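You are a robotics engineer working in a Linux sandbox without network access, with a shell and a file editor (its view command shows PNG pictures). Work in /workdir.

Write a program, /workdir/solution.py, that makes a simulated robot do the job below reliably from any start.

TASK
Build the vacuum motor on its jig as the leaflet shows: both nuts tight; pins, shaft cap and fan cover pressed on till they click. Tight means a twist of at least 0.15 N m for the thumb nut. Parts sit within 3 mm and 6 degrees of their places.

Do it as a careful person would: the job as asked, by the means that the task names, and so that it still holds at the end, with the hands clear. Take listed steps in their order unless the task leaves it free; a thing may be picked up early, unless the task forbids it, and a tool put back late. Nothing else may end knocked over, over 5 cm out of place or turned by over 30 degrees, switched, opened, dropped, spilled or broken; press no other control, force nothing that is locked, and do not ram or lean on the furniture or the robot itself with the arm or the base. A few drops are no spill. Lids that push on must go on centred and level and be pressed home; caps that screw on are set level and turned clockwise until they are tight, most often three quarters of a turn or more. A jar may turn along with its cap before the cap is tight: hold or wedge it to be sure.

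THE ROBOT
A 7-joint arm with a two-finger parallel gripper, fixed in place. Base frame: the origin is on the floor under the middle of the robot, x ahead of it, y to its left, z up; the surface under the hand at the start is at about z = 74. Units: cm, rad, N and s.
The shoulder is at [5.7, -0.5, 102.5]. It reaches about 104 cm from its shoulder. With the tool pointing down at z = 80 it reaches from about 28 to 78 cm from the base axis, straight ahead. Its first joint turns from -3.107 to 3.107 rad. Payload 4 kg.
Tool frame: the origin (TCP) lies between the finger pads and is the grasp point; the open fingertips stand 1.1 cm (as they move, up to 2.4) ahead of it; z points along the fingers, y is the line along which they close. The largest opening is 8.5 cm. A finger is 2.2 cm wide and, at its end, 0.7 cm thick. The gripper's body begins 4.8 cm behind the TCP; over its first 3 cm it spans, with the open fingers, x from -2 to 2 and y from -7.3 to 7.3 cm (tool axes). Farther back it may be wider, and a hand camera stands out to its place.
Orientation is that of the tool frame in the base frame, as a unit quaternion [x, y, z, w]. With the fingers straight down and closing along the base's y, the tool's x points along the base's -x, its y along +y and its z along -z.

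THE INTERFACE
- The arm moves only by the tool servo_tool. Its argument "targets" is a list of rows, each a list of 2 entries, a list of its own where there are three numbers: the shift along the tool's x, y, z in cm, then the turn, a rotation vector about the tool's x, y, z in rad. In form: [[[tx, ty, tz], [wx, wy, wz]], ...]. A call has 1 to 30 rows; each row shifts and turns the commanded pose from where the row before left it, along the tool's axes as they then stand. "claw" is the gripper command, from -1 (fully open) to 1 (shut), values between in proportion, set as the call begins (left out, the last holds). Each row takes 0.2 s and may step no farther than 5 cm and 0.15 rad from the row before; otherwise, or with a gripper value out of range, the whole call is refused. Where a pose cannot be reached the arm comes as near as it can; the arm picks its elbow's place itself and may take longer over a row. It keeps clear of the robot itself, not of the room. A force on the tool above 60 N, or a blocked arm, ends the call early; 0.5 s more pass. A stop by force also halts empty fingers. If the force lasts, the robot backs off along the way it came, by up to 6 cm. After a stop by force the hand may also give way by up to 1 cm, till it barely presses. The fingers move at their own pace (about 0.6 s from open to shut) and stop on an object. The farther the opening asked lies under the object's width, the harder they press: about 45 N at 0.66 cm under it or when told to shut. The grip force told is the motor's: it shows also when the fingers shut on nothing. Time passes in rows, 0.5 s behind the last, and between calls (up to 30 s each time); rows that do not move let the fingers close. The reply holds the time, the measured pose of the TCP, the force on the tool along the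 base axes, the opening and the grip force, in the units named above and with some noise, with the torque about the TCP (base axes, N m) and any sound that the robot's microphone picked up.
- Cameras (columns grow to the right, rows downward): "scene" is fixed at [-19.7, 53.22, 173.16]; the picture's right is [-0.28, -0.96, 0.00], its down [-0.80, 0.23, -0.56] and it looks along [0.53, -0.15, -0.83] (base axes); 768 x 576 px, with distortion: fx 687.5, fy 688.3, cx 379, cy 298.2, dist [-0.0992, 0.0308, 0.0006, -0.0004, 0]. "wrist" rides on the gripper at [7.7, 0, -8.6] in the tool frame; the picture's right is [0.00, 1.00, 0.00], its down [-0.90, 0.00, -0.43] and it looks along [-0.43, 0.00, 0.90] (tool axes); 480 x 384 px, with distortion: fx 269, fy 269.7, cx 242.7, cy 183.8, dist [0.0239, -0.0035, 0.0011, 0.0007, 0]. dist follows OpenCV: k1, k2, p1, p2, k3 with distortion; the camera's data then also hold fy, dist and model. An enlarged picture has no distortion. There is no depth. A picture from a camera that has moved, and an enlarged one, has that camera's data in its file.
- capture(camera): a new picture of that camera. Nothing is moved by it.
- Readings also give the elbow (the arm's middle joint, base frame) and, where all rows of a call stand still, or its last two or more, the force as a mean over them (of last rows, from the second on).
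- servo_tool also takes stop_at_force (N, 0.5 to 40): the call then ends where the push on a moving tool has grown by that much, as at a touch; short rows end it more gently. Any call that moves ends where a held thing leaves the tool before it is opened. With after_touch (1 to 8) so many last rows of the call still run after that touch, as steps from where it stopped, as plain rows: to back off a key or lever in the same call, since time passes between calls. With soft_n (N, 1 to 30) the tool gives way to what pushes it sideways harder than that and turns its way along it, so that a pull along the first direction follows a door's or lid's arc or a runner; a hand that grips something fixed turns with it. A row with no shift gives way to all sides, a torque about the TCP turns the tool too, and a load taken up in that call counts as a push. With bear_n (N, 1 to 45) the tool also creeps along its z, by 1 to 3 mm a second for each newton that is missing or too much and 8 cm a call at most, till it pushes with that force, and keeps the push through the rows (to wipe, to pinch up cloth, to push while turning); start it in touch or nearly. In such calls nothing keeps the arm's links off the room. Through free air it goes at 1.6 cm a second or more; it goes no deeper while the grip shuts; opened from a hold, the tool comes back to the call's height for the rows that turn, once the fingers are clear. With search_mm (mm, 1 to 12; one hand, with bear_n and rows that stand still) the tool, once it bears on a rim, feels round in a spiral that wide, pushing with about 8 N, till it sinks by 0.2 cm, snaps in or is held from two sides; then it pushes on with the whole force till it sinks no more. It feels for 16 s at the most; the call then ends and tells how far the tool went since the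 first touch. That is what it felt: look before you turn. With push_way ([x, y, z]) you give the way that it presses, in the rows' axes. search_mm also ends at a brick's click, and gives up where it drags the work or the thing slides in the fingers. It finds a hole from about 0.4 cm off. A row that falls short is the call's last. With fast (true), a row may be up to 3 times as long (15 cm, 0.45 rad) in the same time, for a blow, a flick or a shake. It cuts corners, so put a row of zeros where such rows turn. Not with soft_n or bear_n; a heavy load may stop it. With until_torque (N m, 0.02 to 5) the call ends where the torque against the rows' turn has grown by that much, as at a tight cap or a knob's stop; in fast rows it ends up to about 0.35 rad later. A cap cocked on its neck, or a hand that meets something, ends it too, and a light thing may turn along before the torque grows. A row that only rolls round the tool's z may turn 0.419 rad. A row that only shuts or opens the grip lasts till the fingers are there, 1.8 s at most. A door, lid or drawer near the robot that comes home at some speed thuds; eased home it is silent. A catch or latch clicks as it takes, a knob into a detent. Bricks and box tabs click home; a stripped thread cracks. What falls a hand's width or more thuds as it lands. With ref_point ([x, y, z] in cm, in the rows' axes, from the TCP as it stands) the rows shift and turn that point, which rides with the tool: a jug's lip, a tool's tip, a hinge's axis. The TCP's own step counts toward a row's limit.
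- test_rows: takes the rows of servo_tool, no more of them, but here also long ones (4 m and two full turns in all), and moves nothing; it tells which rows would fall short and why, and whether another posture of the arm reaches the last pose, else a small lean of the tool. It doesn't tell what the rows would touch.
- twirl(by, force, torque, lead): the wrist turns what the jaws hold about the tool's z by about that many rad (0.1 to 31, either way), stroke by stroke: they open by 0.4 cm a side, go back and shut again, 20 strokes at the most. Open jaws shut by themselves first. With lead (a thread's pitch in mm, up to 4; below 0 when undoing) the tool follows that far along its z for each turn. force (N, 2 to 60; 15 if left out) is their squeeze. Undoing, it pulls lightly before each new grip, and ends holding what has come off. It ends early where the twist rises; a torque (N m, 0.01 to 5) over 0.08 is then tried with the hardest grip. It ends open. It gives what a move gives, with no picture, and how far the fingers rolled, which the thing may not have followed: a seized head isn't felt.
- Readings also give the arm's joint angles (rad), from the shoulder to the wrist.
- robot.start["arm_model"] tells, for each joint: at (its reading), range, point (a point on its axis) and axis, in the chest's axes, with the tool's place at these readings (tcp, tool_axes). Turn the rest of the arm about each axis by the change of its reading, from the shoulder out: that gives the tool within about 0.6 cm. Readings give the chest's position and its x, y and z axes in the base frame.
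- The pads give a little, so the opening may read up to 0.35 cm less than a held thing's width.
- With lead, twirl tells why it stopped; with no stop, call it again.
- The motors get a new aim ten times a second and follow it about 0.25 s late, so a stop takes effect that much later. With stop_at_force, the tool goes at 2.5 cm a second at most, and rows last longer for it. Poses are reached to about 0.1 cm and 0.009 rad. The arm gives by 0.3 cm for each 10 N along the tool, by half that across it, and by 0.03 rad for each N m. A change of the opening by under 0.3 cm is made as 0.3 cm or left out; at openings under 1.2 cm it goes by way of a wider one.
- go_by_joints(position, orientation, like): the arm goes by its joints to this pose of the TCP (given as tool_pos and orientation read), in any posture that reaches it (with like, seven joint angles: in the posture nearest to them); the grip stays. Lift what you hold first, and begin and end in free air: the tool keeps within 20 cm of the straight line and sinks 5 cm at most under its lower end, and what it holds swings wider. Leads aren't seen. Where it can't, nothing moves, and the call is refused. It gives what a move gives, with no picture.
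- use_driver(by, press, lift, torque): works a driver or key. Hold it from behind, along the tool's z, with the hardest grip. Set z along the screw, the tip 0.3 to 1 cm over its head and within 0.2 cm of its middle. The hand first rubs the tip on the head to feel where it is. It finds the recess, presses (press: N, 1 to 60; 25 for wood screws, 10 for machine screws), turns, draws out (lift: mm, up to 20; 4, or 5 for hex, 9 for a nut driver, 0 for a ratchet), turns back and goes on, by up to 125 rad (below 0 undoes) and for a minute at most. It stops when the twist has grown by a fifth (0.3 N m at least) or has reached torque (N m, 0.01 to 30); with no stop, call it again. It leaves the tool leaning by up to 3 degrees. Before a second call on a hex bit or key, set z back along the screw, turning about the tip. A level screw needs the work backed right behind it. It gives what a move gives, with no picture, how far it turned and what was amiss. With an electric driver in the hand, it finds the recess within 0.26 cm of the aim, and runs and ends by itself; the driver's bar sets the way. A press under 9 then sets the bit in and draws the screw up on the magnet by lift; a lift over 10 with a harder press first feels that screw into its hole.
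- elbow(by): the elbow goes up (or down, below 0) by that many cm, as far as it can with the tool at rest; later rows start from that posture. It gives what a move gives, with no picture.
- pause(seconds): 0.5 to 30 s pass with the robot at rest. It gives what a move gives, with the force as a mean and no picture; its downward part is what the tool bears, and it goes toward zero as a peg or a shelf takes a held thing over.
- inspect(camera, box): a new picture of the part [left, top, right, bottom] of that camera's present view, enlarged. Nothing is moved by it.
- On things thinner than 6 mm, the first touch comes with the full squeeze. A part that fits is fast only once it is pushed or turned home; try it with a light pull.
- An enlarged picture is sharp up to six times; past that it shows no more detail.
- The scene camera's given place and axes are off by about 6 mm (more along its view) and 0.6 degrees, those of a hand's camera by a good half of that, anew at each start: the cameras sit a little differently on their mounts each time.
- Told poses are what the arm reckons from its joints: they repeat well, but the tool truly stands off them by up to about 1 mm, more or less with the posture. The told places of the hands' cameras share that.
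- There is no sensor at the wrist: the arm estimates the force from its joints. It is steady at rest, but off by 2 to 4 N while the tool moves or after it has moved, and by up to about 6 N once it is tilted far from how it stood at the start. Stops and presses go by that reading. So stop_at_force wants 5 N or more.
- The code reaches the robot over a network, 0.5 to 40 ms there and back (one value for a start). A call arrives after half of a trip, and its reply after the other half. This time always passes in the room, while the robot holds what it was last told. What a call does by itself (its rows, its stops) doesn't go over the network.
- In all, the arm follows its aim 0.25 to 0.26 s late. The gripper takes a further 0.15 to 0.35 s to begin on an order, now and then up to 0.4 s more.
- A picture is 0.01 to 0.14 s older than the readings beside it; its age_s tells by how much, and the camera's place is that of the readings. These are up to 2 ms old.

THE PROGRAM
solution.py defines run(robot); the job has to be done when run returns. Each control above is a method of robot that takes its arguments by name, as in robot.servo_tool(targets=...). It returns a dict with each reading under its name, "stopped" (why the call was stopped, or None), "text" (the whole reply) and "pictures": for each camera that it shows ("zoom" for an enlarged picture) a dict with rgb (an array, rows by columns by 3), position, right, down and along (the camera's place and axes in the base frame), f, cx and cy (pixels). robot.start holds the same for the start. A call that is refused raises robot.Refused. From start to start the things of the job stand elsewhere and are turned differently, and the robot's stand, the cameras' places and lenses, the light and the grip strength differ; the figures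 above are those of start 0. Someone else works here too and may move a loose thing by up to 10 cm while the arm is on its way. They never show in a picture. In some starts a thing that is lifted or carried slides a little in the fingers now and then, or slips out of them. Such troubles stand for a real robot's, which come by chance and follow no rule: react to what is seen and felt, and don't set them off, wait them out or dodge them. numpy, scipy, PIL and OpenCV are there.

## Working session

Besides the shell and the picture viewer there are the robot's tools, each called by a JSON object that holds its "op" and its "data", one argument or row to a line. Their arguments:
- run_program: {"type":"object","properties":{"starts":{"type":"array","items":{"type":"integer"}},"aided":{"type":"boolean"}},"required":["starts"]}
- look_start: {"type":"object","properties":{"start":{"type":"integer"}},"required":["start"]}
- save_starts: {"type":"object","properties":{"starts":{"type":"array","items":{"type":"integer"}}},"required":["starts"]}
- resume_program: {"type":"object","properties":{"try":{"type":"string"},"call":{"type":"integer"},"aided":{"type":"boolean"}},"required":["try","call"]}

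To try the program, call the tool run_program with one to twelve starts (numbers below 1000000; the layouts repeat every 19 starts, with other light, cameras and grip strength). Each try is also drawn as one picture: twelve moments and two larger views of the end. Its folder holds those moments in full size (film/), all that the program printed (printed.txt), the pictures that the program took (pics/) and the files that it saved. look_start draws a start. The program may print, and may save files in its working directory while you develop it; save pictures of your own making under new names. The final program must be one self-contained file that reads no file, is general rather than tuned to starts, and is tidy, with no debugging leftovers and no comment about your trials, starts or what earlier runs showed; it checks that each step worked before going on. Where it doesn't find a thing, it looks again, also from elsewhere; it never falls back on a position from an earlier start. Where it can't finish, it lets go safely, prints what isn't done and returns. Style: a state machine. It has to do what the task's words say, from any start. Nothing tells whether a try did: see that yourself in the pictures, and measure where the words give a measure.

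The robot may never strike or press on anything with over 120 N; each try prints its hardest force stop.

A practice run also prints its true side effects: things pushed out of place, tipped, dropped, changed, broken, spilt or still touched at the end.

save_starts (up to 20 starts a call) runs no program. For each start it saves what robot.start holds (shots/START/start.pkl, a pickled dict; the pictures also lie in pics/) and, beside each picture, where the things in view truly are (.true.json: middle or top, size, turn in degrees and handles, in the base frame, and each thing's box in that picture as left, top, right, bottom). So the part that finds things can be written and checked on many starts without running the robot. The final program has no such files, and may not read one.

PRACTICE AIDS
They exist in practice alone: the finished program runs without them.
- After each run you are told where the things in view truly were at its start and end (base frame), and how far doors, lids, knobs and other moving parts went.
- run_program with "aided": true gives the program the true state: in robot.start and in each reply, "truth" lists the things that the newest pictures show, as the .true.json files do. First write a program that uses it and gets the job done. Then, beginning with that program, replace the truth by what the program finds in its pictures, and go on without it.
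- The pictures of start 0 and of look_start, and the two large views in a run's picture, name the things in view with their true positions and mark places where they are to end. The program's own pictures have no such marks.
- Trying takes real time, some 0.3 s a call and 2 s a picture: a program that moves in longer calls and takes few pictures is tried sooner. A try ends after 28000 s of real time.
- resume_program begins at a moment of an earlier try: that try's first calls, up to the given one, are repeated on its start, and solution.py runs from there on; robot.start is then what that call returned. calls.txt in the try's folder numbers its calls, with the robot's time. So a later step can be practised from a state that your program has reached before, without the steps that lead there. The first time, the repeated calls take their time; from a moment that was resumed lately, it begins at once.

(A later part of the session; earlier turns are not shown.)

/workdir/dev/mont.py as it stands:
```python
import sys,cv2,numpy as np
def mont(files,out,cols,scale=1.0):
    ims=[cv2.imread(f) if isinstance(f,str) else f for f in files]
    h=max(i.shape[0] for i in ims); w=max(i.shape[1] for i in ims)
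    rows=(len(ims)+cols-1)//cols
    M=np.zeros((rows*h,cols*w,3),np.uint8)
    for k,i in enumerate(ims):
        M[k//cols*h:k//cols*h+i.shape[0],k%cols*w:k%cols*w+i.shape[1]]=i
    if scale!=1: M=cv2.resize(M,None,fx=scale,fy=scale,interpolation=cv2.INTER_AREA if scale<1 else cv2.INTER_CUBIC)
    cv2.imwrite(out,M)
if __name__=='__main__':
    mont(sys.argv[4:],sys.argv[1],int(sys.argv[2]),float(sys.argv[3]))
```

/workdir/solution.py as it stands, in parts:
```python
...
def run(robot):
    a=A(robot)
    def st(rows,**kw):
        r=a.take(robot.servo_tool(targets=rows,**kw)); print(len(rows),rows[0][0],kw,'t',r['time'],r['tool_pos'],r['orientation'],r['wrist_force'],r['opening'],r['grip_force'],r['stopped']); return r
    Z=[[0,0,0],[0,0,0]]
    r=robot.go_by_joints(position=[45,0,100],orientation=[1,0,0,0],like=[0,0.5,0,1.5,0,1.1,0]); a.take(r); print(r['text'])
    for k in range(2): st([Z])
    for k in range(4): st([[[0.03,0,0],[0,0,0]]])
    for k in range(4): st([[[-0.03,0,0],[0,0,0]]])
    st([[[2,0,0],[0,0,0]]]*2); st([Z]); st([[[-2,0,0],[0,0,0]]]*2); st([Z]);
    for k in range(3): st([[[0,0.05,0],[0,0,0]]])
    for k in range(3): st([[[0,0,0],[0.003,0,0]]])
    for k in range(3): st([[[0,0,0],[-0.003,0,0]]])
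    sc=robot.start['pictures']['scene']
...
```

View /tmp/v/a.png

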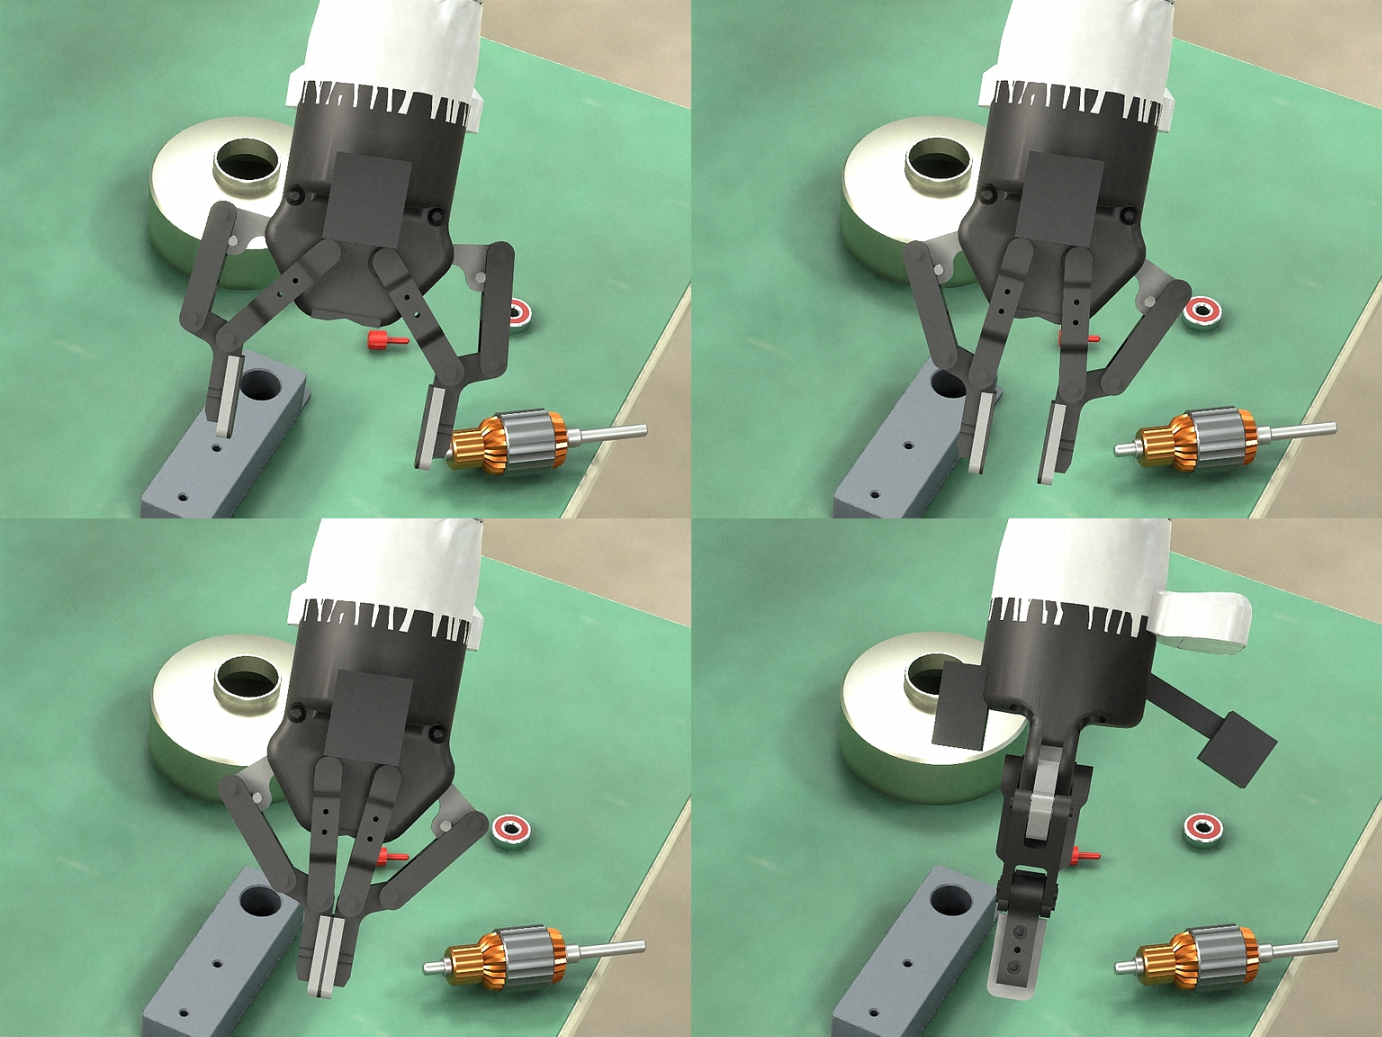

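```bash
cd /workdir; cat > dev/util.py <<'E'
import numpy as np,cv2,json,pickle,glob,sys
from mont import mont
def proj(pic,P):
    v=(np.asarray(P,float)-pic['position'])@np.array([pic['right'],pic['down'],pic['along']]).T
    x,y=v[...,0]/v[...,2],v[...,1]/v[...,2]
    if 'dist' in pic:
        k1,k2,p1,p2,k3=pic['dist']; r=x*x+y*y; g=1+k1*r+k2*r*r
        x,y=x*g+2*p1*x*y+p2*(r+2*x*x),y*g+p1*(r+2*y*y)+2*p2*x*y
    return np.stack([pic['cx']+pic['f']*x,pic['cy']+pic.get('fy',pic['f'])*y],-1)
def ortho(pic,o,ex,ey,xr,yr,s,grid=1.0,gamma=1.0,pf=proj):
    xs=np.arange(xr[0],xr[1],1/s); ys=np.arange(yr[0],yr[1],1/s)
    P=np.asarray(o)+xs[None,:,None]*np.asarray(ex)+ys[:,None,None]*np.asarray(ey)
    uv=pf(pic,P).astype(np.float32)
    im=cv2.remap(np.ascontiguousarray(pic['rgb'][...,::-1]),uv[...,0],uv[...,1],cv2.INTER_CUBIC)
    im=(255*(im/255.)**gamma).astype(np.uint8)
    if grid:
        ov=im.copy()
        for x in np.arange(np.ceil(xr[0]/grid),xr[1]/grid)*grid:
            u=int(round((x-xr[0])*s)); cv2.line(ov,(u,0),(u,im.shape[0]),(0,255,255) if abs(x)>1e-6 else (0,0,255),1); cv2.putText(im,'%g'%x,(u+1,10),0,0.35,(255,0,255));cv2.putText(ov,'%g'%x,(u+1,10),0,0.35,(255,0,255))
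        for y in np.arange(np.ceil(yr[0]/grid),yr[1]/grid)*grid:
            u=int(round((y-yr[0])*s)); cv2.line(ov,(0,u),(im.shape[1],u),(0,255,255) if abs(y)>1e-6 else (0,0,255),1); cv2.putText(im,'%g'%y,(0,u-1),0,0.35,(255,0,255));cv2.putText(ov,'%g'%y,(0,u-1),0,0.35,(255,0,255))
        im=cv2.addWeighted(im,0.7,ov,0.3,0)
    return im
def last(): return sorted(glob.glob('/workdir/runs/*'))[-1]
E
cd dev; python3 - <<'E'
from util import *
L=pickle.load(open(last()+'/log.pkl','rb'))
ims=[]
for k,(p,R,o,pic) in enumerate(L):
    if k in(0,1): ims.append(ortho(pic,p,R[:,1],R[:,2],(-8,8),(-17,3.5),34,gamma=.7))
    if k==3: ims.append(ortho(pic,p,R[:,0],R[:,2],(-7,11),(-17,3.5),34,gamma=.7))
cv2.imwrite('/tmp/v/a.png',np.hstack(ims))
E
grep -n "stop_at" ../runs/004_start0/printed.txt | cut -c1-130
```

```text
43:14 [0, 0, 0.5] {'stop_at_force': 6} t 45.1 [40.9, 18.04, 76.37] [0.989, 0.149, 0.0, 0.001] [0.3, 1.2, 0.2] 0.0 36.2 stopped in 
63:14 [0, 0, 0.5] {'stop_at_force': 6} t 53.7 [40.96, 18.1, 76.42] [0.989, 0.149, 0.0, 0.0] [0.1, 0.1, 0.2] 1.68 0.1 stopped in ro
70:14 [0, 0, 0.5] {'stop_at_force': 6} t 62.3 [40.98, 18.05, 76.35] [0.989, 0.149, 0.0, 0.0] [-0.1, 0.2, 0.5] 3.0 0.1 stopped in r
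77:14 [0, 0, 0.5] {'stop_at_force': 6} t 71.0 [40.94, 18.03, 76.2] [0.989, 0.148, 0.0, 0.0] [1.5, 0.8, 0.7] 4.28 0.2 stopped in ro
84:14 [0, 0, 0.5] {'stop_at_force': 6} t 79.8 [40.95, 17.96, 75.79] [0.989, 0.148, 0.0, 0.0] [0.0, -0.2, 1.2] 6.4 0.6 stopped in r
```

View /tmp/v/a.png

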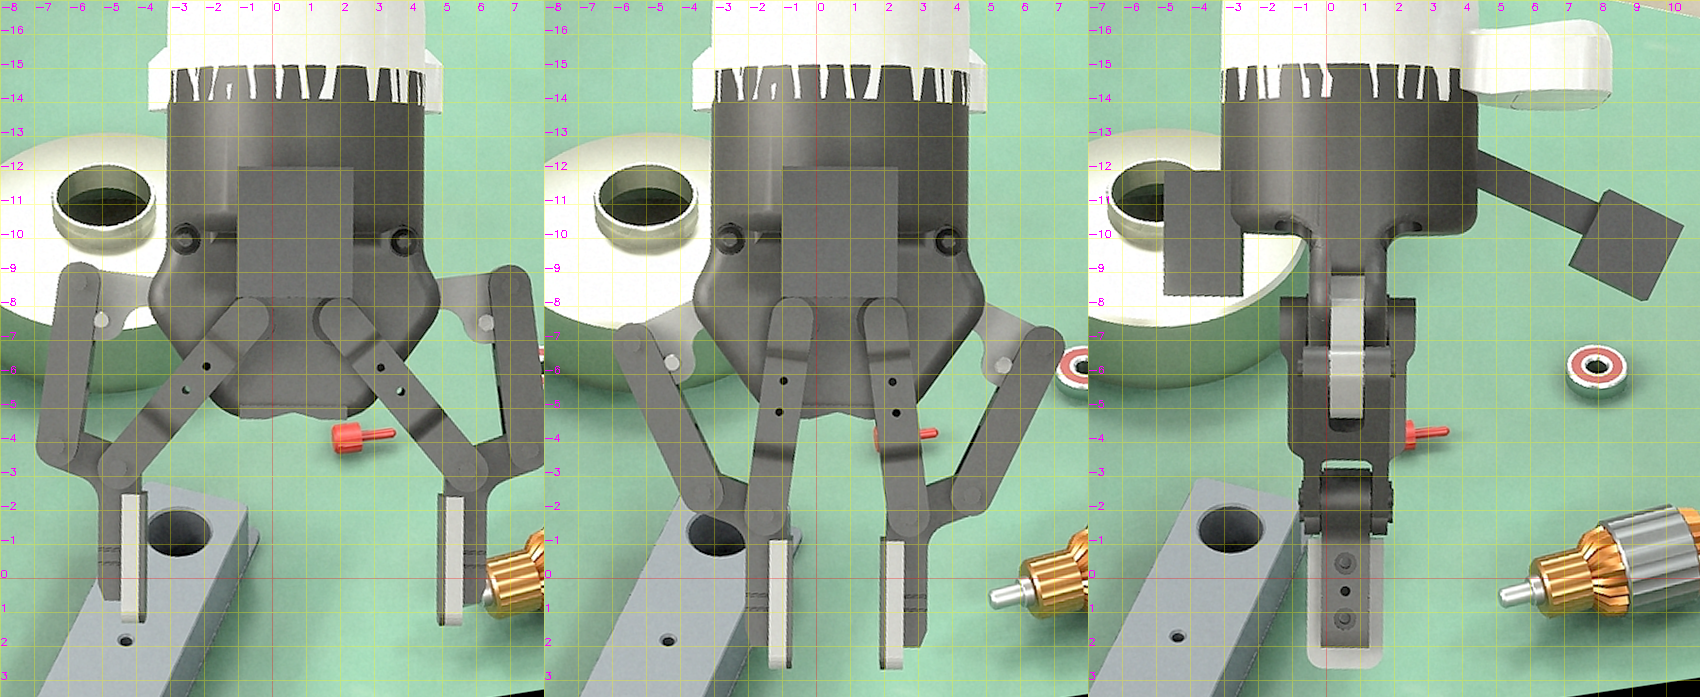

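```bash
cd /workdir
cat > dev/m1_geometry.py <<'E'
"""Builds the vacuum motor on its jig, step by step as the leaflet shows.

Units are cm, rad and N. A pose is a 4 x 4 matrix; unless a name says otherwise it is in the base frame.
"""
import cv2
import numpy as np
from scipy import ndimage
from scipy.spatial.transform import Rotation

X, Y, Z = np.eye(3)


class Trouble(Exception):
    """A step did not go as it should; it may be tried again."""


# ---------------------------------------------------------------- poses

def turn(vector):
    return Rotation.from_rotvec(vector).as_matrix()


def pose(position=(0, 0, 0), axes=None):
    T = np.eye(4)
    T[:3, 3] = position
    if axes is not None:
        T[:3, :3] = axes
    return T


def shift(x=0.0, y=0.0, z=0.0):
    return pose((x, y, z))


def spin(axis, angle):
    return pose(axes=turn(np.asarray(axis, float) * angle))


def inverse(T):
    return pose(-T[:3, :3].T @ T[:3, 3], T[:3, :3].T)


def carry(T, points):
    return np.asarray(points, float) @ T[:3, :3].T + T[:3, 3]


def nudge(step):
    """The pose made of a shift (the first three numbers) and a rotation vector (the last three)."""
    return pose(step[:3], turn(step[3:]))


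def step_of(T):
    return np.concatenate([T[:3, 3], Rotation.from_matrix(T[:3, :3]).as_rotvec()])


def unit(vector):
    return np.asarray(vector, float) / max(np.linalg.norm(vector), 1e-9)


def wrap(angle, period=2 * np.pi):
    return (angle + period / 2) % period - period / 2


def heading(vector):
    return np.arctan2(vector[1], vector[0])


def level(angle):
    return np.array([np.cos(angle), np.sin(angle), 0.0])


def between(a, b):
    """The least rotation that takes direction a to direction b."""
    axis = np.cross(a, b)
    return turn(unit(axis) * np.arctan2(np.linalg.norm(axis), np.dot(a, b)))


def angle_between(a, b):
    return np.arctan2(np.linalg.norm(np.cross(a, b)), np.dot(a, b))


def apart(A, B):
    return np.linalg.norm(A[:3, 3] - B[:3, 3])


def hand_axes(yaw, pitch=0.0):
    """Fingers down with the camera toward yaw, then pitched so that they point toward the camera's side."""
    x = level(yaw)
    return np.column_stack([x, np.cross(-Z, x), -Z]) @ turn(Y * pitch)
E
cat > dev/x1.py <<'E'
import sys,pickle; sys.path.insert(0,'/workdir/dev')
from m1_geometry import *
SH=np.array([6,0,102.5])
class B:
    def __init__(s,robot):
        s.r=robot; s.take(robot.start); s.cmd=s.T.copy(); s.pics=[]
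    def take(s,r):
        s.last=r; s.T=pose(r['tool_pos'],Rotation.from_quat(r['orientation']).as_matrix()); return r
    def home(s):
        s.take(s.r.go_by_joints(position=[45,15,108],orientation=Rotation.from_matrix(hand_axes(0.37)).as_quat().tolist(),like=[0.37,0.3,0,1.5,0,1.3,0])); s.cmd=pose([45,15,108],hand_axes(0.37))
    def split(s,T):
        lean=between(-Z,T[:3,2]); az=heading(T[:3,3]-SH)
        return Rotation.from_matrix(lean).as_rotvec(), az+wrap(heading(lean.T@T[:3,0])-az)
    def go(s,G,**kw):
        l0,y0=s.split(s.cmd); l1,y1=s.split(G)
        n=int(max(apart(s.cmd,G)/4.5,(np.linalg.norm(l1-l0)+abs(y1-y0))/0.14))+1
        rows=[];P=s.cmd
        for k in range(1,n+1):
            u=k/n; Q=pose(s.cmd[:3,3]*(1-u)+G[:3,3]*u,turn(l0*(1-u)+l1*u)@hand_axes(y0*(1-u)+y1*u))
            d=step_of(inverse(P)@Q); rows.append([d[:3].tolist(),d[3:].tolist()]); P=Q
        rows.append([[0,0,0],[0,0,0]])
        for i in range(0,len(rows),30): r=s.take(s.r.servo_tool(targets=rows[i:i+30],**kw))
        s.cmd=G.copy()
        if r['stopped'] or apart(s.T,G)>0.4: print('short',r['stopped'],G[:3,3],r['tool_pos']); s.cmd=s.T.copy()
        return r
    def hop(s,G,z=100):
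        A=s.cmd.copy(); 
        if A[2,3]<z: A[2,3]=z; s.go(A)
        A=G.copy(); A[2,3]=max(z,G[2,3]); s.go(A); s.go(G)
    def zoom(s,P,half,tag):
        v=np.array([[0,1,0],[-0.9021,0,-0.4316],[-0.4316,0,0.9021]])@(carry(inverse(s.T),P)-[7.7,0,-8.6]); u=242.7+269*v[0]/v[2]; w=183.8+269*v[1]/v[2]
        h=min(192,max(32,269*half/v[2])); u=np.clip(u,h*1.25,480-h*1.25); w=np.clip(w,h,384-h)
        pic=s.r.inspect(camera='wrist',box=[int(u-h*1.25),int(w-h),int(u+h*1.25),int(w+h)])['pictures']['zoom']
        pic.update(tag=tag,tool=s.T.copy(),q=s.last['joint angles']); s.pics.append(pic)
    def view(s,P,R,dist,beta):
        return pose(np.array(P)-R@(np.array([7.7,0,-8.6])+dist*np.array([-np.sin(beta),0,np.cos(beta)])),R)
E
cat > solution.py <<'E'
import sys,os; sys.path.insert(0,'/workdir/dev')
from x1 import *
def run(robot):
    b=B(robot); b.home()
    T={t['name']:t for t in robot.start['truth']}
    J=np.array([46.2,34.5,75]); az=heading(J-SH)
    for dy,pitch,dist,beta in [(0,0,24,.15),(1.5,0,24,.15),(2.9,0,24,.15),(-1.5,0,24,.15),(-2.9,0,24,.15),(0,.5,30,.2),(0,-.3,30,.3),(1.5,.4,30,.2),(-1.5,.4,30,.2),(0,0,40,.2),(0,0,20,.35),(2.9,-.4,26,.3)]:
        b.go(b.view(J,hand_axes(az+dy,pitch),dist,beta)) if dy!=0 or pitch!=0 or dist!=24 else b.hop(b.view(J,hand_axes(az+dy,pitch),dist,beta))
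        b.zoom(J,9.5,'jig')
    items=[('block',[59,17,76.5],8,22),('nut',[45.4,14.1,75],1.6,15)]+[(n,T[n]['centre'],h,d) for n,h,d in [('wound rotor',6.5,20),('end frame',7,26),('wound stator',5,20),('fan bracket',7,21),('fan impeller',6,20),('fan cover',7.5,24)]]
    items+=[('holder',[29.1,31.4,74.7],3.3,15),('bearing',[35.4,21.6,74.4],1.6,15),('spacer',[35.6,48.5,74.5],1.6,15),('collar',[48.6,22.7,74.5],1.6,15),('seal',[54.6,43.1,74.5],3.3,16),('cap',[62.3,38,74.7],1.6,15),('pin',[67.4,5.3,74.6],1.6,15)]
    for n,c,h,d in items:
        az=heading(np.array(c)-SH); far=np.hypot(c[0]-6,c[1])>62
        V=[(0,0.3,0.3),(0,1.15,0.15),(2.9,-0.6,0.35),(1.5,-0.45,0.35),(-1.5,-0.45,0.35)] if not far else [(0,0.45,0.3),(0,1.15,0.15),(2.9,-0.6,0.4),(2.2,-0.6,0.4),(-2.2,-0.6,0.4)]
        if n=='end frame': V=[(0,0.3,0.3),(0,1.3,0.15),(2.9,-0.6,0.45),(1.4,-0.55,0.45),(-1.75,-0.55,0.45),(-2.4,-.3,.4)]
        if h<2: V=V[:3]
        for dy,pitch,beta in V:
            for dd in np.arange(d,45,1.0):
                G=b.view(c,hand_axes(az+dy,pitch),dd,beta)
                low=carry(G,[[0,0,2],[1,5,1],[1,-5,1],[-1,5,1],[-1,-5,1],[-5.4,0,-8.4],[-4.6,0,-30]])
                near=np.hypot(low[:,0]-25.2,low[:,1]-42.9)<12
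                if low[:,2].min()>80.5 and not (near&(low[:,2]<87.5)).any(): break
            b.hop(G,98); b.zoom(c,h,n)
    b.hop(pose([45,15,105],hand_axes(0.3)))
    pickle.dump(b.pics,open('pics.pkl','wb'))
E
```

```text
(no output)
```

{"op": "run_program", "data": {
  "starts": [0],
  "aided": true
}}

```text
start 0: the program ran to its end; ended at 527 s after 284 calls; force stops 0; side effects: none; picture: runs/005_start0/film.png
truly, at the start (base frame, cm): end frame middle [25.2, 42.9, 79.8], turned -14.0 degrees; wound stator middle [13.8, 56.0, 76.3], turned -139.0 degrees; wound rotor middle [55.9, 0.4, 76.0], turned -8.0 degrees; fan bracket middle [23.2, 70.0, 75.5], turned -80.0 degrees; shaft spacer middle [35.6, 48.5, 74.5], turned -54.0 degrees; fan impeller middle [40.8, 56.9, 75.0], turned -44.0 degrees; flanged collar middle [48.6, 22.7, 74.5], turned -15.0 degrees; inlet seal middle [54.6, 43.1, 74.5], turned 122.0 degrees; motor bearing middle [35.4, 21.6, 74.4], turned 52.0 degrees; brush holder middle [29.1, 31.4, 74.7], turned 56.0 degrees; motor bearing middle [67.5, -3.2, 74.4], turned 170.0 degrees; brush holder middle [48.9, 46.7, 74.7], turned -140.0 degrees; shaft cap middle [62.3, 38.0, 74.7], turned 169.0 degrees; fan cover middle [80.7, 10.7, 76.7], turned -14.0 degrees; lock pin middle [67.4, 5.3, 74.6], turned -108.0 degrees; lock pin middle [54.7, 48.3, 74.6], turned 79.0 degrees
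truly, at the end (base frame, cm): end frame middle [25.2, 42.9, 79.8], turned -14.0 degrees; wound stator middle [13.8, 56.0, 76.3], turned -139.0 degrees; wound rotor middle [55.9, 0.4, 76.0], turned -8.0 degrees; fan bracket middle [23.2, 70.0, 75.5], turned -80.0 degrees; shaft spacer middle [35.6, 48.5, 74.5], turned -54.0 degrees; fan impeller middle [40.8, 56.9, 75.0], turned -44.0 degrees; flanged collar middle [48.6, 22.7, 74.5], turned -15.0 degrees; inlet seal middle [54.6, 43.1, 74.5], turned 122.0 degrees; motor bearing middle [35.4, 21.6, 74.4], turned 52.0 degrees; brush holder middle [29.1, 31.4, 74.7], turned 56.0 degrees; motor bearing middle [67.5, -3.2, 74.4], turned 170.0 degrees; brush holder middle [48.9, 46.7, 74.7], turned -140.0 degrees; shaft cap middle [62.3, 38.0, 74.7], turned 169.0 degrees; fan cover middle [80.7, 10.7, 76.7], turned -14.0 degrees; lock pin middle [67.4, 5.3, 74.6], turned -108.0 degrees; lock pin middle [54.7, 48.3, 74.6], turned 79.0 degrees
  6.32873071 82.28870176] [34.77, 10.31, 98.02]
short None [41.98738621 13.75044507 82.72015637] [41.91, 13.74, 85.21]
short None [34.51950297  0.22861325 98.        ] [42.71, 0.28, 98.02]
short None [34.51950297  0.22861325 82.20809715] [42.61, 0.31, 97.81]
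short None [23.23319992 38.50543107 98.        ] [24.29, 37.14, 97.76]
short None [15.43901405 21.09029701 98.        ] [20.14, 31.52, 98.01]
short None [15.43901405 21.09029701 83.5601976 ] [20.17, 31.53, 98.04]
short None [10.73429689 33.9898238  98.        ] [11.61, 40.15, 98.04]
short None [10.73429689 33.9898238  83.04839946] [11.63, 40.18, 98.04]
short None [15.48783991 38.61330195 98.        ] [16.88, 44.43, 97.97]
short None [15.48783991 38.61330195 88.73202713] [16.89, 44.39, 97.84]
short None [23.93677641 29.32766028 98.        ] [28.44, 36.81, 98.17]
short None [23.93677641 29.32766028 88.23202713] [28.44, 36.81, 98.18]
short None [76.49610046  2.75992635 98.        ] [75.72, 7.97, 97.95]
short None [76.49610046  2.75992635 86.9171161 ] [75.68, 8.12, 97.89]
short None [14.93387021 12.14387553 98.        ] [22.81, 22.86, 98.03]
short None [14.93387021 12.14387553 82.52900407] [22.8, 22.81, 97.94]
short None [23.3411826  26.59903815 85.32857181] [23.29, 26.61, 95.77]
short None [21.93222526 37.49962632 98.        ] [23.25, 27.5, 98.0]
short None [21.93222526 37.49962632 89.81317739] [23.22, 27.72, 97.91]
short None [32.20515939 29.43818083 98.        ] [31.7, 29.23, 97.91]
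short None [32.20515939 29.43818083 84.23952372] [31.95, 29.24, 89.9]
short None [31.95 29.24 98.  ] [31.88, 29.06, 90.84]
short None [16.13491424  7.44605944 98.        ] [27.45, 15.72, 97.94]
short None [16.13491424  7.44605944 82.22900407] [27.47, 15.72, 98.04]
short None [31.47809247 19.9785186  82.70183946] [31.47, 19.97, 95.83]
short None [23.14634125 28.09451185 98.        ] [26.89, 34.46, 98.22]
short None [23.14634125 28.09451185 82.32900407] [26.9, 34.4, 98.0]
short None [27.50271495 11.45801947 98.        ] [36.41, 16.25, 98.01]
short None [27.50271495 11.45801947 82.32900407] [36.41, 16.25, 98.02]
short None [36.71447209 27.23855447 98.        ] [40.35, 30.39, 98.07]
short None [36.71447209 27.23855447 82.32900407] [40.31, 30.35, 97.88]
short None [42.48546971 24.62607192 98.        ] [45.1, 26.37, 98.08]
short None [42.48546971 24.62607192 82.52900407] [45.06, 26.35, 97.85]
short None [43.58296888  3.24413249 98.        ] [49.68, 3.72, 98.08]
short None [43.58296888  3.24413249 82.42900407] [49.71, 3.75, 98.11]
```

```bash
cd /workdir/dev; python3 - <<'E'
from util import *
L=pickle.load(open(last()+'/pics.pkl','rb'))
print([(i,p['tag']) for i,p in enumerate(L) if i==0 or L[i-1]['tag']!=p['tag']])
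mont([p['rgb'][...,::-1] for p in L if p['tag']=='end frame'],'/tmp/v/a.png',3,1.0)
im=cv2.imread('/tmp/v/a.png'); cv2.imwrite('/tmp/v/a.png',(255*(im/255.)**.7).astype(np.uint8))
E
```

```text
[(0, 'jig'), (12, 'block'), (17, 'nut'), (20, 'wound rotor'), (25, 'end frame'), (31, 'wound stator'), (36, 'fan bracket'), (41, 'fan impeller'), (46, 'fan cover'), (51, 'holder'), (56, 'bearing'), (59, 'spacer'), (62, 'collar'), (65, 'seal'), (70, 'cap'), (73, 'pin')]
```

View /tmp/v/a.png

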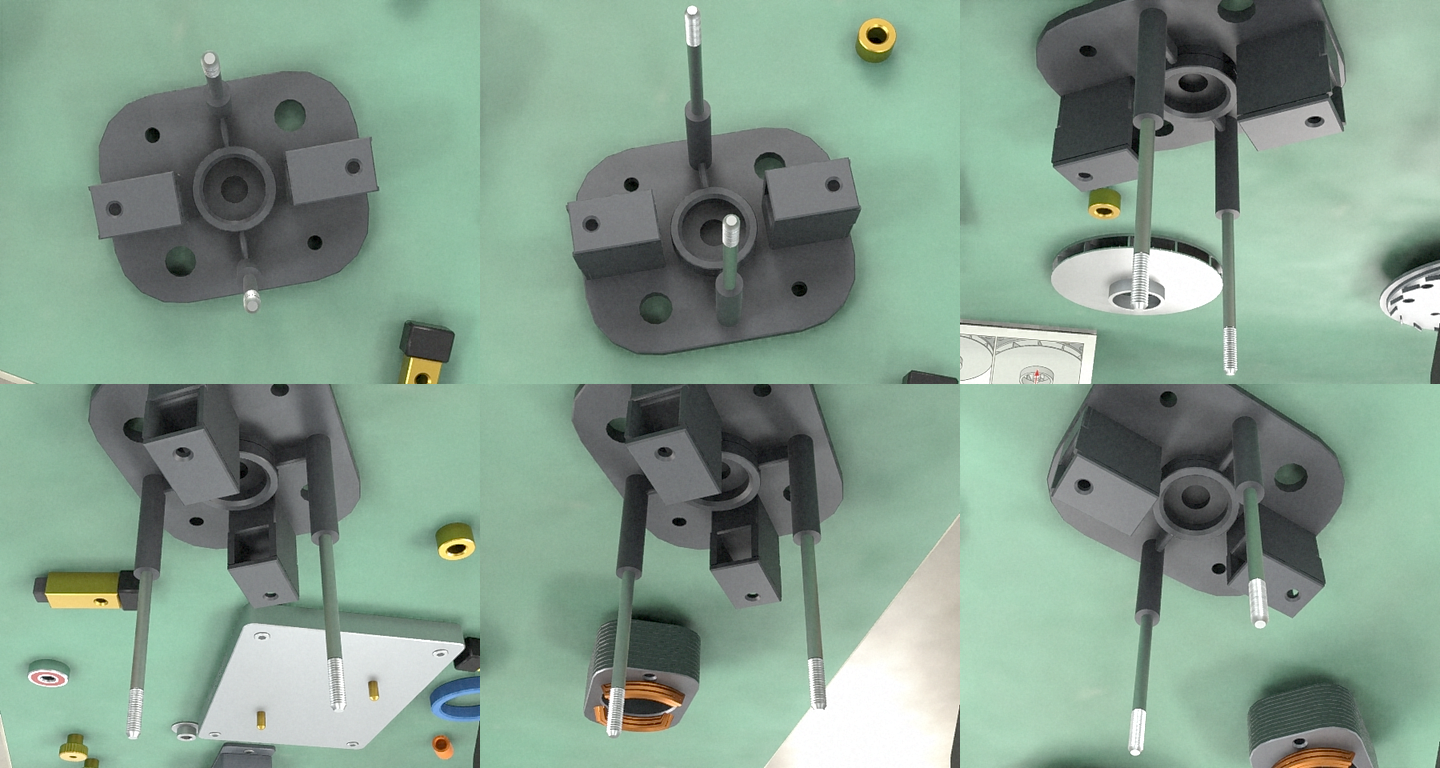

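```bash
cd /workdir
cat > dev/m2_shapes.py <<'E'
from m1_geometry import *


# ---------------------------------------------------------------- shapes

class Round:
    """A cylinder, tube or cone along z. With top_radius the radius runs from radius at low to that at high."""

    def __init__(self, radius, low, high, colour=None, bore=0.0, at=(0.0, 0.0), top_radius=None):
        self.radius, self.low, self.high, self.colour, self.bore, self.at = radius, low, high, colour, bore, at
        self.slope = 0.0 if top_radius is None else (top_radius - radius) / (high - low)

    def distance(self, points):
        r = np.hypot(points[..., 0] - self.at[0], points[..., 1] - self.at[1])
        z = points[..., 2]
        side = (r - self.radius - self.slope * (z - self.low)) / np.hypot(1.0, self.slope)
        if self.bore:
            side = np.maximum(side, self.bore - r)
        return corner_distance(side, np.maximum(self.low - z, z - self.high))


class Box:
    """A box between the given limits, with its upright corners rounded."""

    def __init__(self, xs, ys, zs, colour=None, corner=0.0):
        limits = np.sort(np.array([xs, ys, zs], float), axis=1)
        self.middle, self.half = limits.mean(1), (limits[:, 1] - limits[:, 0]) / 2
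        self.colour, self.corner = colour, corner

    def distance(self, points):
        over = np.abs(points - self.middle) - self.half
        side = corner_distance(over[..., 0] + self.corner, over[..., 1] + self.corner) - self.corner
        return corner_distance(side, over[..., 2])


def corner_distance(a, b):
    return np.hypot(np.maximum(a, 0), np.maximum(b, 0)) + np.minimum(np.maximum(a, b), 0)


def distance_to(solids, points):
    """Signed distance from each point to the nearest of the solids."""
    return np.min([solid.distance(points) for solid in solids], axis=0)


def circle(radius, z, at=(0.0, 0.0), count=None, arc=(0.0, 2 * np.pi)):
    """Edge samples, one to a row: a point and the edge's direction there."""
    count = count or int(np.clip(radius * 16, 20, 64))
    a = arc[0] + (np.arange(count) + 0.5) / count * (arc[1] - arc[0])
    c, s = np.cos(a), np.sin(a)
    return np.column_stack([at[0] + radius * c, at[1] + radius * s, np.full(count, z), -s, c, np.zeros(count)])


def line(start, end, count=None):
    start, end = np.array(start, float), np.array(end, float)
    count = count or int(np.clip(np.linalg.norm(end - start) * 4, 5, 24))
    along = ((np.arange(count) + 0.5) / count)[:, None]
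    return np.hstack([start + along * (end - start), np.tile(unit(end - start), (count, 1))])


def rectangle(xs, ys, z, corner=0.0):
    """The straight parts of a level rectangle's sides."""
    (x0, x1), (y0, y1) = sorted(xs), sorted(ys)
    return np.vstack([line((x0 + corner, y, z), (x1 - corner, y, z)) for y in (y0, y1)]
                     + [line((x, y0 + corner, z), (x, y1 - corner, z)) for x in (x0, x1)])


def both_ways(edges):
    """The edges and their copy half a turn round z."""
    edges = np.vstack(edges)
    return np.vstack([edges, edges * [-1, -1, 1, -1, -1, 1]])


def flanks(cylinder, eye):
    """The two straight outlines of a cylinder as it is seen from eye."""
    offset = eye[:2] - cylinder.at
    half = np.arccos(min(1.0, cylinder.radius / max(np.linalg.norm(offset), 1e-6)))
    sides = [np.append(cylinder.at, 0) + cylinder.radius * level(heading(offset) + s * half) for s in (-1, 1)]
    return np.vstack([line(p + Z * cylinder.low, p + Z * cylinder.high, 10) for p in sides])
E
cat > dev/m4_vision.py <<'E'
from m2_shapes import *


class Picture:
    """An undistorted picture with the pose of its camera (x right, y down, z along the view)."""

    def __init__(self, data, eye):
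        self.rgb, self.f = data["rgb"], data["f"]
        self.centre = np.array([data["cx"], data["cy"]])
        self.size = np.array(self.rgb.shape[1::-1])
        self.eye = eye
        self.tone = cv2.GaussianBlur(np.log(self.rgb.astype(np.float32) + 25), (0, 0), 0.8)

    def project(self, points):
        seen = (points - self.eye[:3, 3]) @ self.eye[:3, :3]
        return self.centre + self.f * seen[..., :2] / np.maximum(seen[..., 2:], 0.5)

    def inside(self, pixels, margin=2):
        return np.all((pixels >= margin) & (pixels <= self.size - 1 - margin), axis=-1)

    def normals(self, points, directions):
        along = self.project(points + 0.01 * directions) - self.project(points)
        along /= np.maximum(np.linalg.norm(along, axis=1, keepdims=True), 1e-9)
        return along[:, ::-1] * [1, -1]

    def edge_offsets(self, pixels, normals, reach):
        """How far along each normal the likeliest edge lies within reach (pixels), and how clear it is (0 to 1)."""
        count = int(np.ceil(reach)) + 2
        steps = np.arange(-count, count + 1.0)
        spots = pixels[:, None] + steps[:, None] * normals[:, None]
        side = normals[:, None, ::-1] * [1, -1]
        profile = sum(cv2.remap(self.tone, (spots + k * side).astype(np.float32), None, cv2.INTER_LINEAR,
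                                borderMode=cv2.BORDER_REPLICATE) for k in (-1.5, 0.0, 1.5)) / 3
        slope = np.linalg.norm(profile[:, 2:] - profile[:, :-2], axis=2) / 2
        before, here, after = slope[:, :-2], slope[:, 1:-1], slope[:, 2:]
        clear = np.where((here >= before) & (here > after), here ** 2 / (here ** 2 + 0.045 ** 2), 0.0)
        best = np.argmax(clear * here ** 0.3 * np.exp(-(steps[2:-2] / reach) ** 2), axis=1)
        pick = np.arange(len(pixels)), best
        fine = 0.5 * (before[pick] - after[pick]) / np.minimum(before[pick] - 2 * here[pick] + after[pick], -1e-9)
        return steps[2:-2][best] + np.clip(fine, -0.5, 0.5), clear[pick]


def eye_of(data):
    axes = Rotation.from_matrix(np.column_stack([data["right"], data["down"], data["along"]])).as_matrix()
    return pose(data["position"], axes)


def in_sight(solids, points, eye):
    """Which points no solid hides from eye; all in the solids' frame."""
    way = eye - points
    length = np.linalg.norm(way, axis=1)[:, None]
    steps = np.minimum(0.12 * 1.125 ** np.arange(42), length)
    return distance_to(solids, points[:, None] + (steps / length)[..., None] * way[:, None]).min(1) > -0.035
E
cat > dev/meas.py <<'E'
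from util import *
from m4_vision import *
from scipy.optimize import least_squares
L=pickle.load(open('/workdir/runs/005_start0/pics.pkl','rb'))
try: DELTA=np.load('/workdir/dev/delta0.npy')
except Exception: DELTA=np.zeros(6)
def pics(tag,L=L,delta=None): return [Picture(p,eye_of(p)@nudge(DELTA if delta is None else delta)) for p in L if p['tag']==tag]
def orth(p,T,xr,yr,s,ex=X,ey=-Y,o=(0,0,0),**k):
    return ortho({'rgb':p.rgb},carry(T,o),T[:3,:3]@ex,T[:3,:3]@ey,xr,yr,s,pf=lambda _,P:p.project(P),**k)
def draw(p,T,E,sc=1,gamma=.8,vis=None):
    im=cv2.resize((255*(p.rgb[...,::-1]/255.)**gamma).astype(np.uint8),None,fx=sc,fy=sc,interpolation=cv2.INTER_CUBIC)
    for k,u in enumerate((p.project(carry(T,E[:,:3]))+.5)*sc-.5):
        if np.abs(u).max()<5000 and (vis is None or vis[k]): cv2.circle(im,(int(round(u[0]*8)),int(round(u[1]*8))),7,(255,0,255),-1,cv2.LINE_AA,3)
    return im
def fitdims(build,par,free,P,T0,pose_free=(0,1,5),reach=(6,4,3,2,2,1.5),perview=0.03,out='/tmp/v/a.png',cols=3,show=None,sc=1):
    """build(par)->(solids,edges,cyls); per-view small shifts absorb arm error"""
    par=dict(par); x=np.concatenate([[par[k] for k in free],np.zeros(len(pose_free)),np.zeros(3*len(P))]); nf=len(free); npf=len(pose_free)
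    def un(x):
        q=dict(par); q.update(zip(free,x[:nf])); d=np.zeros(6); d[list(pose_free)]=x[nf:nf+npf]
        T=pose(T0[:3,3]+d[:3],turn(d[3:])@T0[:3,:3]); return q,T,[pose(s)@T for s in x[nf+npf:].reshape(-1,3)]
    def edges(m,T,p):
        eye=carry(inverse(T),p.eye[:3,3]); return np.vstack([m[1]]+[flanks(c,eye) for c in m[2]]),eye
    for r in reach:
        q,T,Ts=un(x); m=build(q); obs=[]
        for p,Tv in zip(P,Ts):
            E,eye=edges(m,Tv,p); W=carry(Tv,E[:,:3]); u=p.project(W); n=p.normals(W,E[:,3:]@Tv[:3,:3].T)
            ok=in_sight(m[0],E[:,:3],eye)&p.inside(u,4); d,w=p.edge_offsets(u,n,r); obs.append((u+d[:,None]*n,n,w*ok,ok))
        def res(x):
            q,T,Ts=un(x); m=build(q)
            return np.concatenate([((p.project(carry(Tv,edges(m,Tv,p)[0][:,:3]))-o[0])*o[1]).sum(1)*np.sqrt(o[2]) for p,Tv,o in zip(P,Ts,obs)]+[x[nf+npf:]/perview*2,(x[:nf]-[par[k] for k in free])*1.0])
        x=least_squares(res,x,loss='cauchy',f_scale=r/3,max_nfev=8).x
    q,T,Ts=un(x); m=build(q)
    print({k:round(float(q[k]),3) for k in free},'pos',T[:3,3].round(3),'yaw',np.degrees(heading(T[:3,0])).round(2),'views',np.abs(x[nf+npf:]).max().round(3))
    ims=[draw(p,Tv,edges(m,Tv,p)[0],sc,vis=o[3]) for p,Tv,o in zip(P,Ts,obs)]
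    if show is not None: ims=[ims[i] for i in show]
    if out: mont(ims,out,cols)
    return q,T,ims
E
cd dev; python3 - <<'E'
from meas import *
P=pics('jig')
T=pose([46.2,34.5,75.2])@spin(Z,np.radians(-45))
mont([orth(P[i],T,(-11,11),(-9,9),22) for i in (0,2,7)],'/tmp/v/a.png',3)
E
```

```text
(no output)
```

View /tmp/v/a.png

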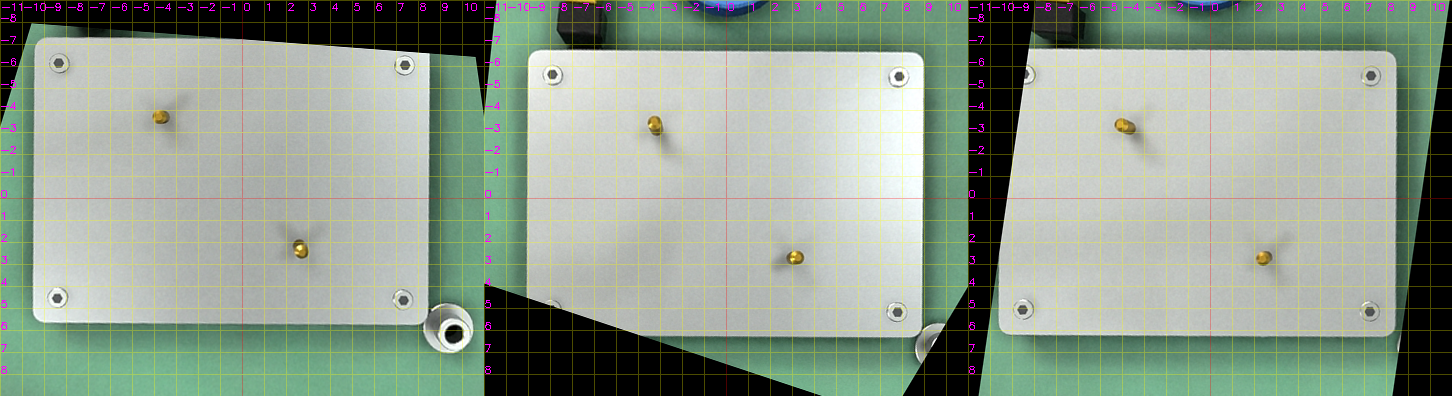

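```bash
cd /workdir/dev; cat > calib0.py <<'E'
from meas import *
np.set_printoptions(suppress=True,precision=3,linewidth=160)
raw=[p for p in L if p['tag']=='jig']
P=pics('jig',delta=np.zeros(6))
T=pose([46.2,34.5,75.2])@spin(Z,np.radians(-45))@shift(-.35,.45)
S=carry(T,[[a*7.9,b*5.4,0] for a in(-1,1) for b in(-1,1)])
obs=[]
for i,p in enumerate(P):
    g=p.rgb.astype(float).mean(2)
    for j,s in enumerate(S):
        u=p.project(s); sc=p.f/np.linalg.norm(s-p.eye[:3,3])
        if not p.inside(u,12): continue
        dog=ndimage.gaussian_filter(g,.12*sc)-ndimage.grey_closing(ndimage.gaussian_filter(g,.6),size=int(.8*sc)|1)
        yy,xx=np.indices(g.shape); m=np.hypot(xx-u[0],yy-u[1])<.8*sc
        k=np.argmin(np.where(m,dog,0)); c=np.array([xx.flat[k],yy.flat[k]],float)
        for _ in range(3):
            m=np.hypot(xx-c[0],yy-c[1])<.36*sc; lo,hi=np.percentile(g[m],[10,90]); w=np.clip((hi-g)/(hi-lo)*1.6-.3,0,1)*m
            c=np.array([(w*xx).sum(),(w*yy).sum()])/w.sum()
        obs.append((i,j,c))
def res(x,per=True):
    D=nudge(x[:6]); Sx=x[6:18].reshape(4,3); V=x[18:].reshape(-1,6); out=[]
    for i,j,c in obs:
        P[i].eye=eye_of(raw[i])@D
        P[i].eye=pose(P[i].eye[:3,3]+V[i,:3],turn(V[i,3:])@P[i].eye[:3,:3])
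        out+=list((P[i].project(Sx[j])-c)/.15)
    return np.concatenate([out,(V/([.03]*3+[.001]*3)*(1 if per else 1000)).ravel()])
for per in(False,True):
    x=least_squares(res,np.concatenate([np.zeros(6),S.ravel(),np.zeros(6*len(P))]),args=(per,),loss='soft_l1').x
    r=res(x,per)[:2*len(obs)]*.15
    print(x[:6],'rms px',r.std(),len(obs)); Sx=x[6:18].reshape(4,3); print(Sx,Sx.mean(0),np.linalg.norm(Sx[0]-Sx[1]),np.linalg.norm(Sx[0]-Sx[2]),np.linalg.norm(Sx[3]-Sx[1]),np.linalg.norm(Sx[3]-Sx[2]))
    if per: print(x[18:].reshape(-1,6)*[1,1,1,10,10,10])
    else:
        for i in range(len(P)): print(i,np.array([r[2*k:2*k+2] for k,o in enumerate(obs) if o[0]==i]).ravel(),np.array(raw[i]['q']))
np.save('delta0.npy',x[:6])
print(np.array([step_of(inverse(p['tool'])@eye_of(p)) for p in L]).mean(0),np.array([step_of(inverse(p['tool'])@eye_of(p)) for p in L]).std(0))
E
python3 calib0.py
```

```text
[ 0.24   0.257  0.018 -0.     0.003 -0.004] rms px 0.2407699658089383 42
[[37.115 36.808 75.51 ]
 [44.623 44.299 75.52 ]
 [48.144 25.765 75.513]
 [55.649 33.256 75.51 ]] [46.382 35.032 75.513] 10.605846478874186 15.606995099203873 15.60536994509094 10.604104127940554
0 [ 0.021  0.243 -0.12   0.119  0.163  0.149  0.086  0.133] [ 0.62   0.571 -0.138  1.574  0.089  1.005 -0.073]
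1 [ 0.285 -0.225  0.222 -0.261] [ 0.339  0.709 -0.515  1.41   0.363  1.121  1.3  ]
2 [-0.466 -0.224 -0.441 -0.219 -0.197 -0.342] [ 0.307  0.885 -0.824  1.225  0.632  1.29   2.496]
3 [-0.142 -0.241  0.022 -0.326] [ 0.929  0.646  0.244  1.435 -0.168  1.082 -1.443]
4 [ 0.004 -0.009 -0.028  0.048 -0.188  0.028  0.061 -0.027] [ 1.026  0.777  0.586  1.272 -0.424  1.213 -2.618]
5 [-0.12   0.34  -0.217 -0.113 -0.012  0.113  0.002 -0.011] [ 0.55   0.169 -0.173  2.297  0.162  0.178 -0.155]
6 [-0.212  0.209 -0.41   0.071 -0.184  0.078 -0.273  0.002] [ 0.688  1.121 -0.14   0.377  0.12   1.948 -0.03 ]
7 [ 0.099 -0.302  0.145 -0.194 -0.044 -0.097] [-0.037  0.808 -0.696  1.267  0.094  1.26   1.679]
8 [-0.163  0.349  0.1    0.243 -0.075  0.322  0.052  0.452] [ 1.306  0.709  0.365  1.302  0.164  1.262 -1.864]
9 [ 0.132  0.019  0.036 -0.129  0.294 -0.024  0.249 -0.166] [ 0.653  0.546 -0.099  1.087  0.051  1.506 -0.031]
10 [ 0.495 -0.101  0.534 -0.098  0.536  0.018  0.624 -0.051] [ 0.661  0.693 -0.072  1.518  0.056  0.929 -0.042]
11 [-0.178  0.019 -0.073  0.12   0.377 -0.023 -0.073  0.819] [ 0.318  0.447 -0.681  2.039  0.925  0.56   1.951]
[ 0.236  0.271  0.02   0.     0.003 -0.005] rms px 0.0909387468649875 42
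[[37.126 36.803 75.551]
 [44.618 44.285 75.554]
 [48.139 25.776 75.549]
 [55.636 33.259 75.543]] [46.38  35.03  75.549] 10.58829188827891 15.584845324490418 15.587490166494694 10.592825582434763
[[-0.002 -0.004  0.017 -0.001  0.002  0.002]
 [ 0.     0.009 -0.002  0.002  0.     0.001]
 [ 0.    -0.012 -0.008 -0.005  0.002  0.   ]
 [ 0.001  0.    -0.015 -0.002 -0.001 -0.002]
 [ 0.003 -0.     0.006 -0.001  0.002  0.   ]
 [-0.003 -0.003  0.013  0.003 -0.001  0.001]
 [-0.006  0.003  0.006 -0.     0.007  0.001]
 [-0.003  0.006 -0.002  0.003  0.004 -0.004]
 [-0.001  0.006 -0.015 -0.001  0.     0.   ]
 [-0.001 -0.001  0.006 -0.001  0.     0.002]
 [ 0.009 -0.01   0.012 -0.004 -0.002  0.   ]
 [ 0.003  0.004 -0.02   0.005 -0.01  -0.002]]
[ 7.688  0.001 -8.605 -0.349 -0.349  1.542] [0.042 0.034 0.024 0.001 0.001 0.001]
```

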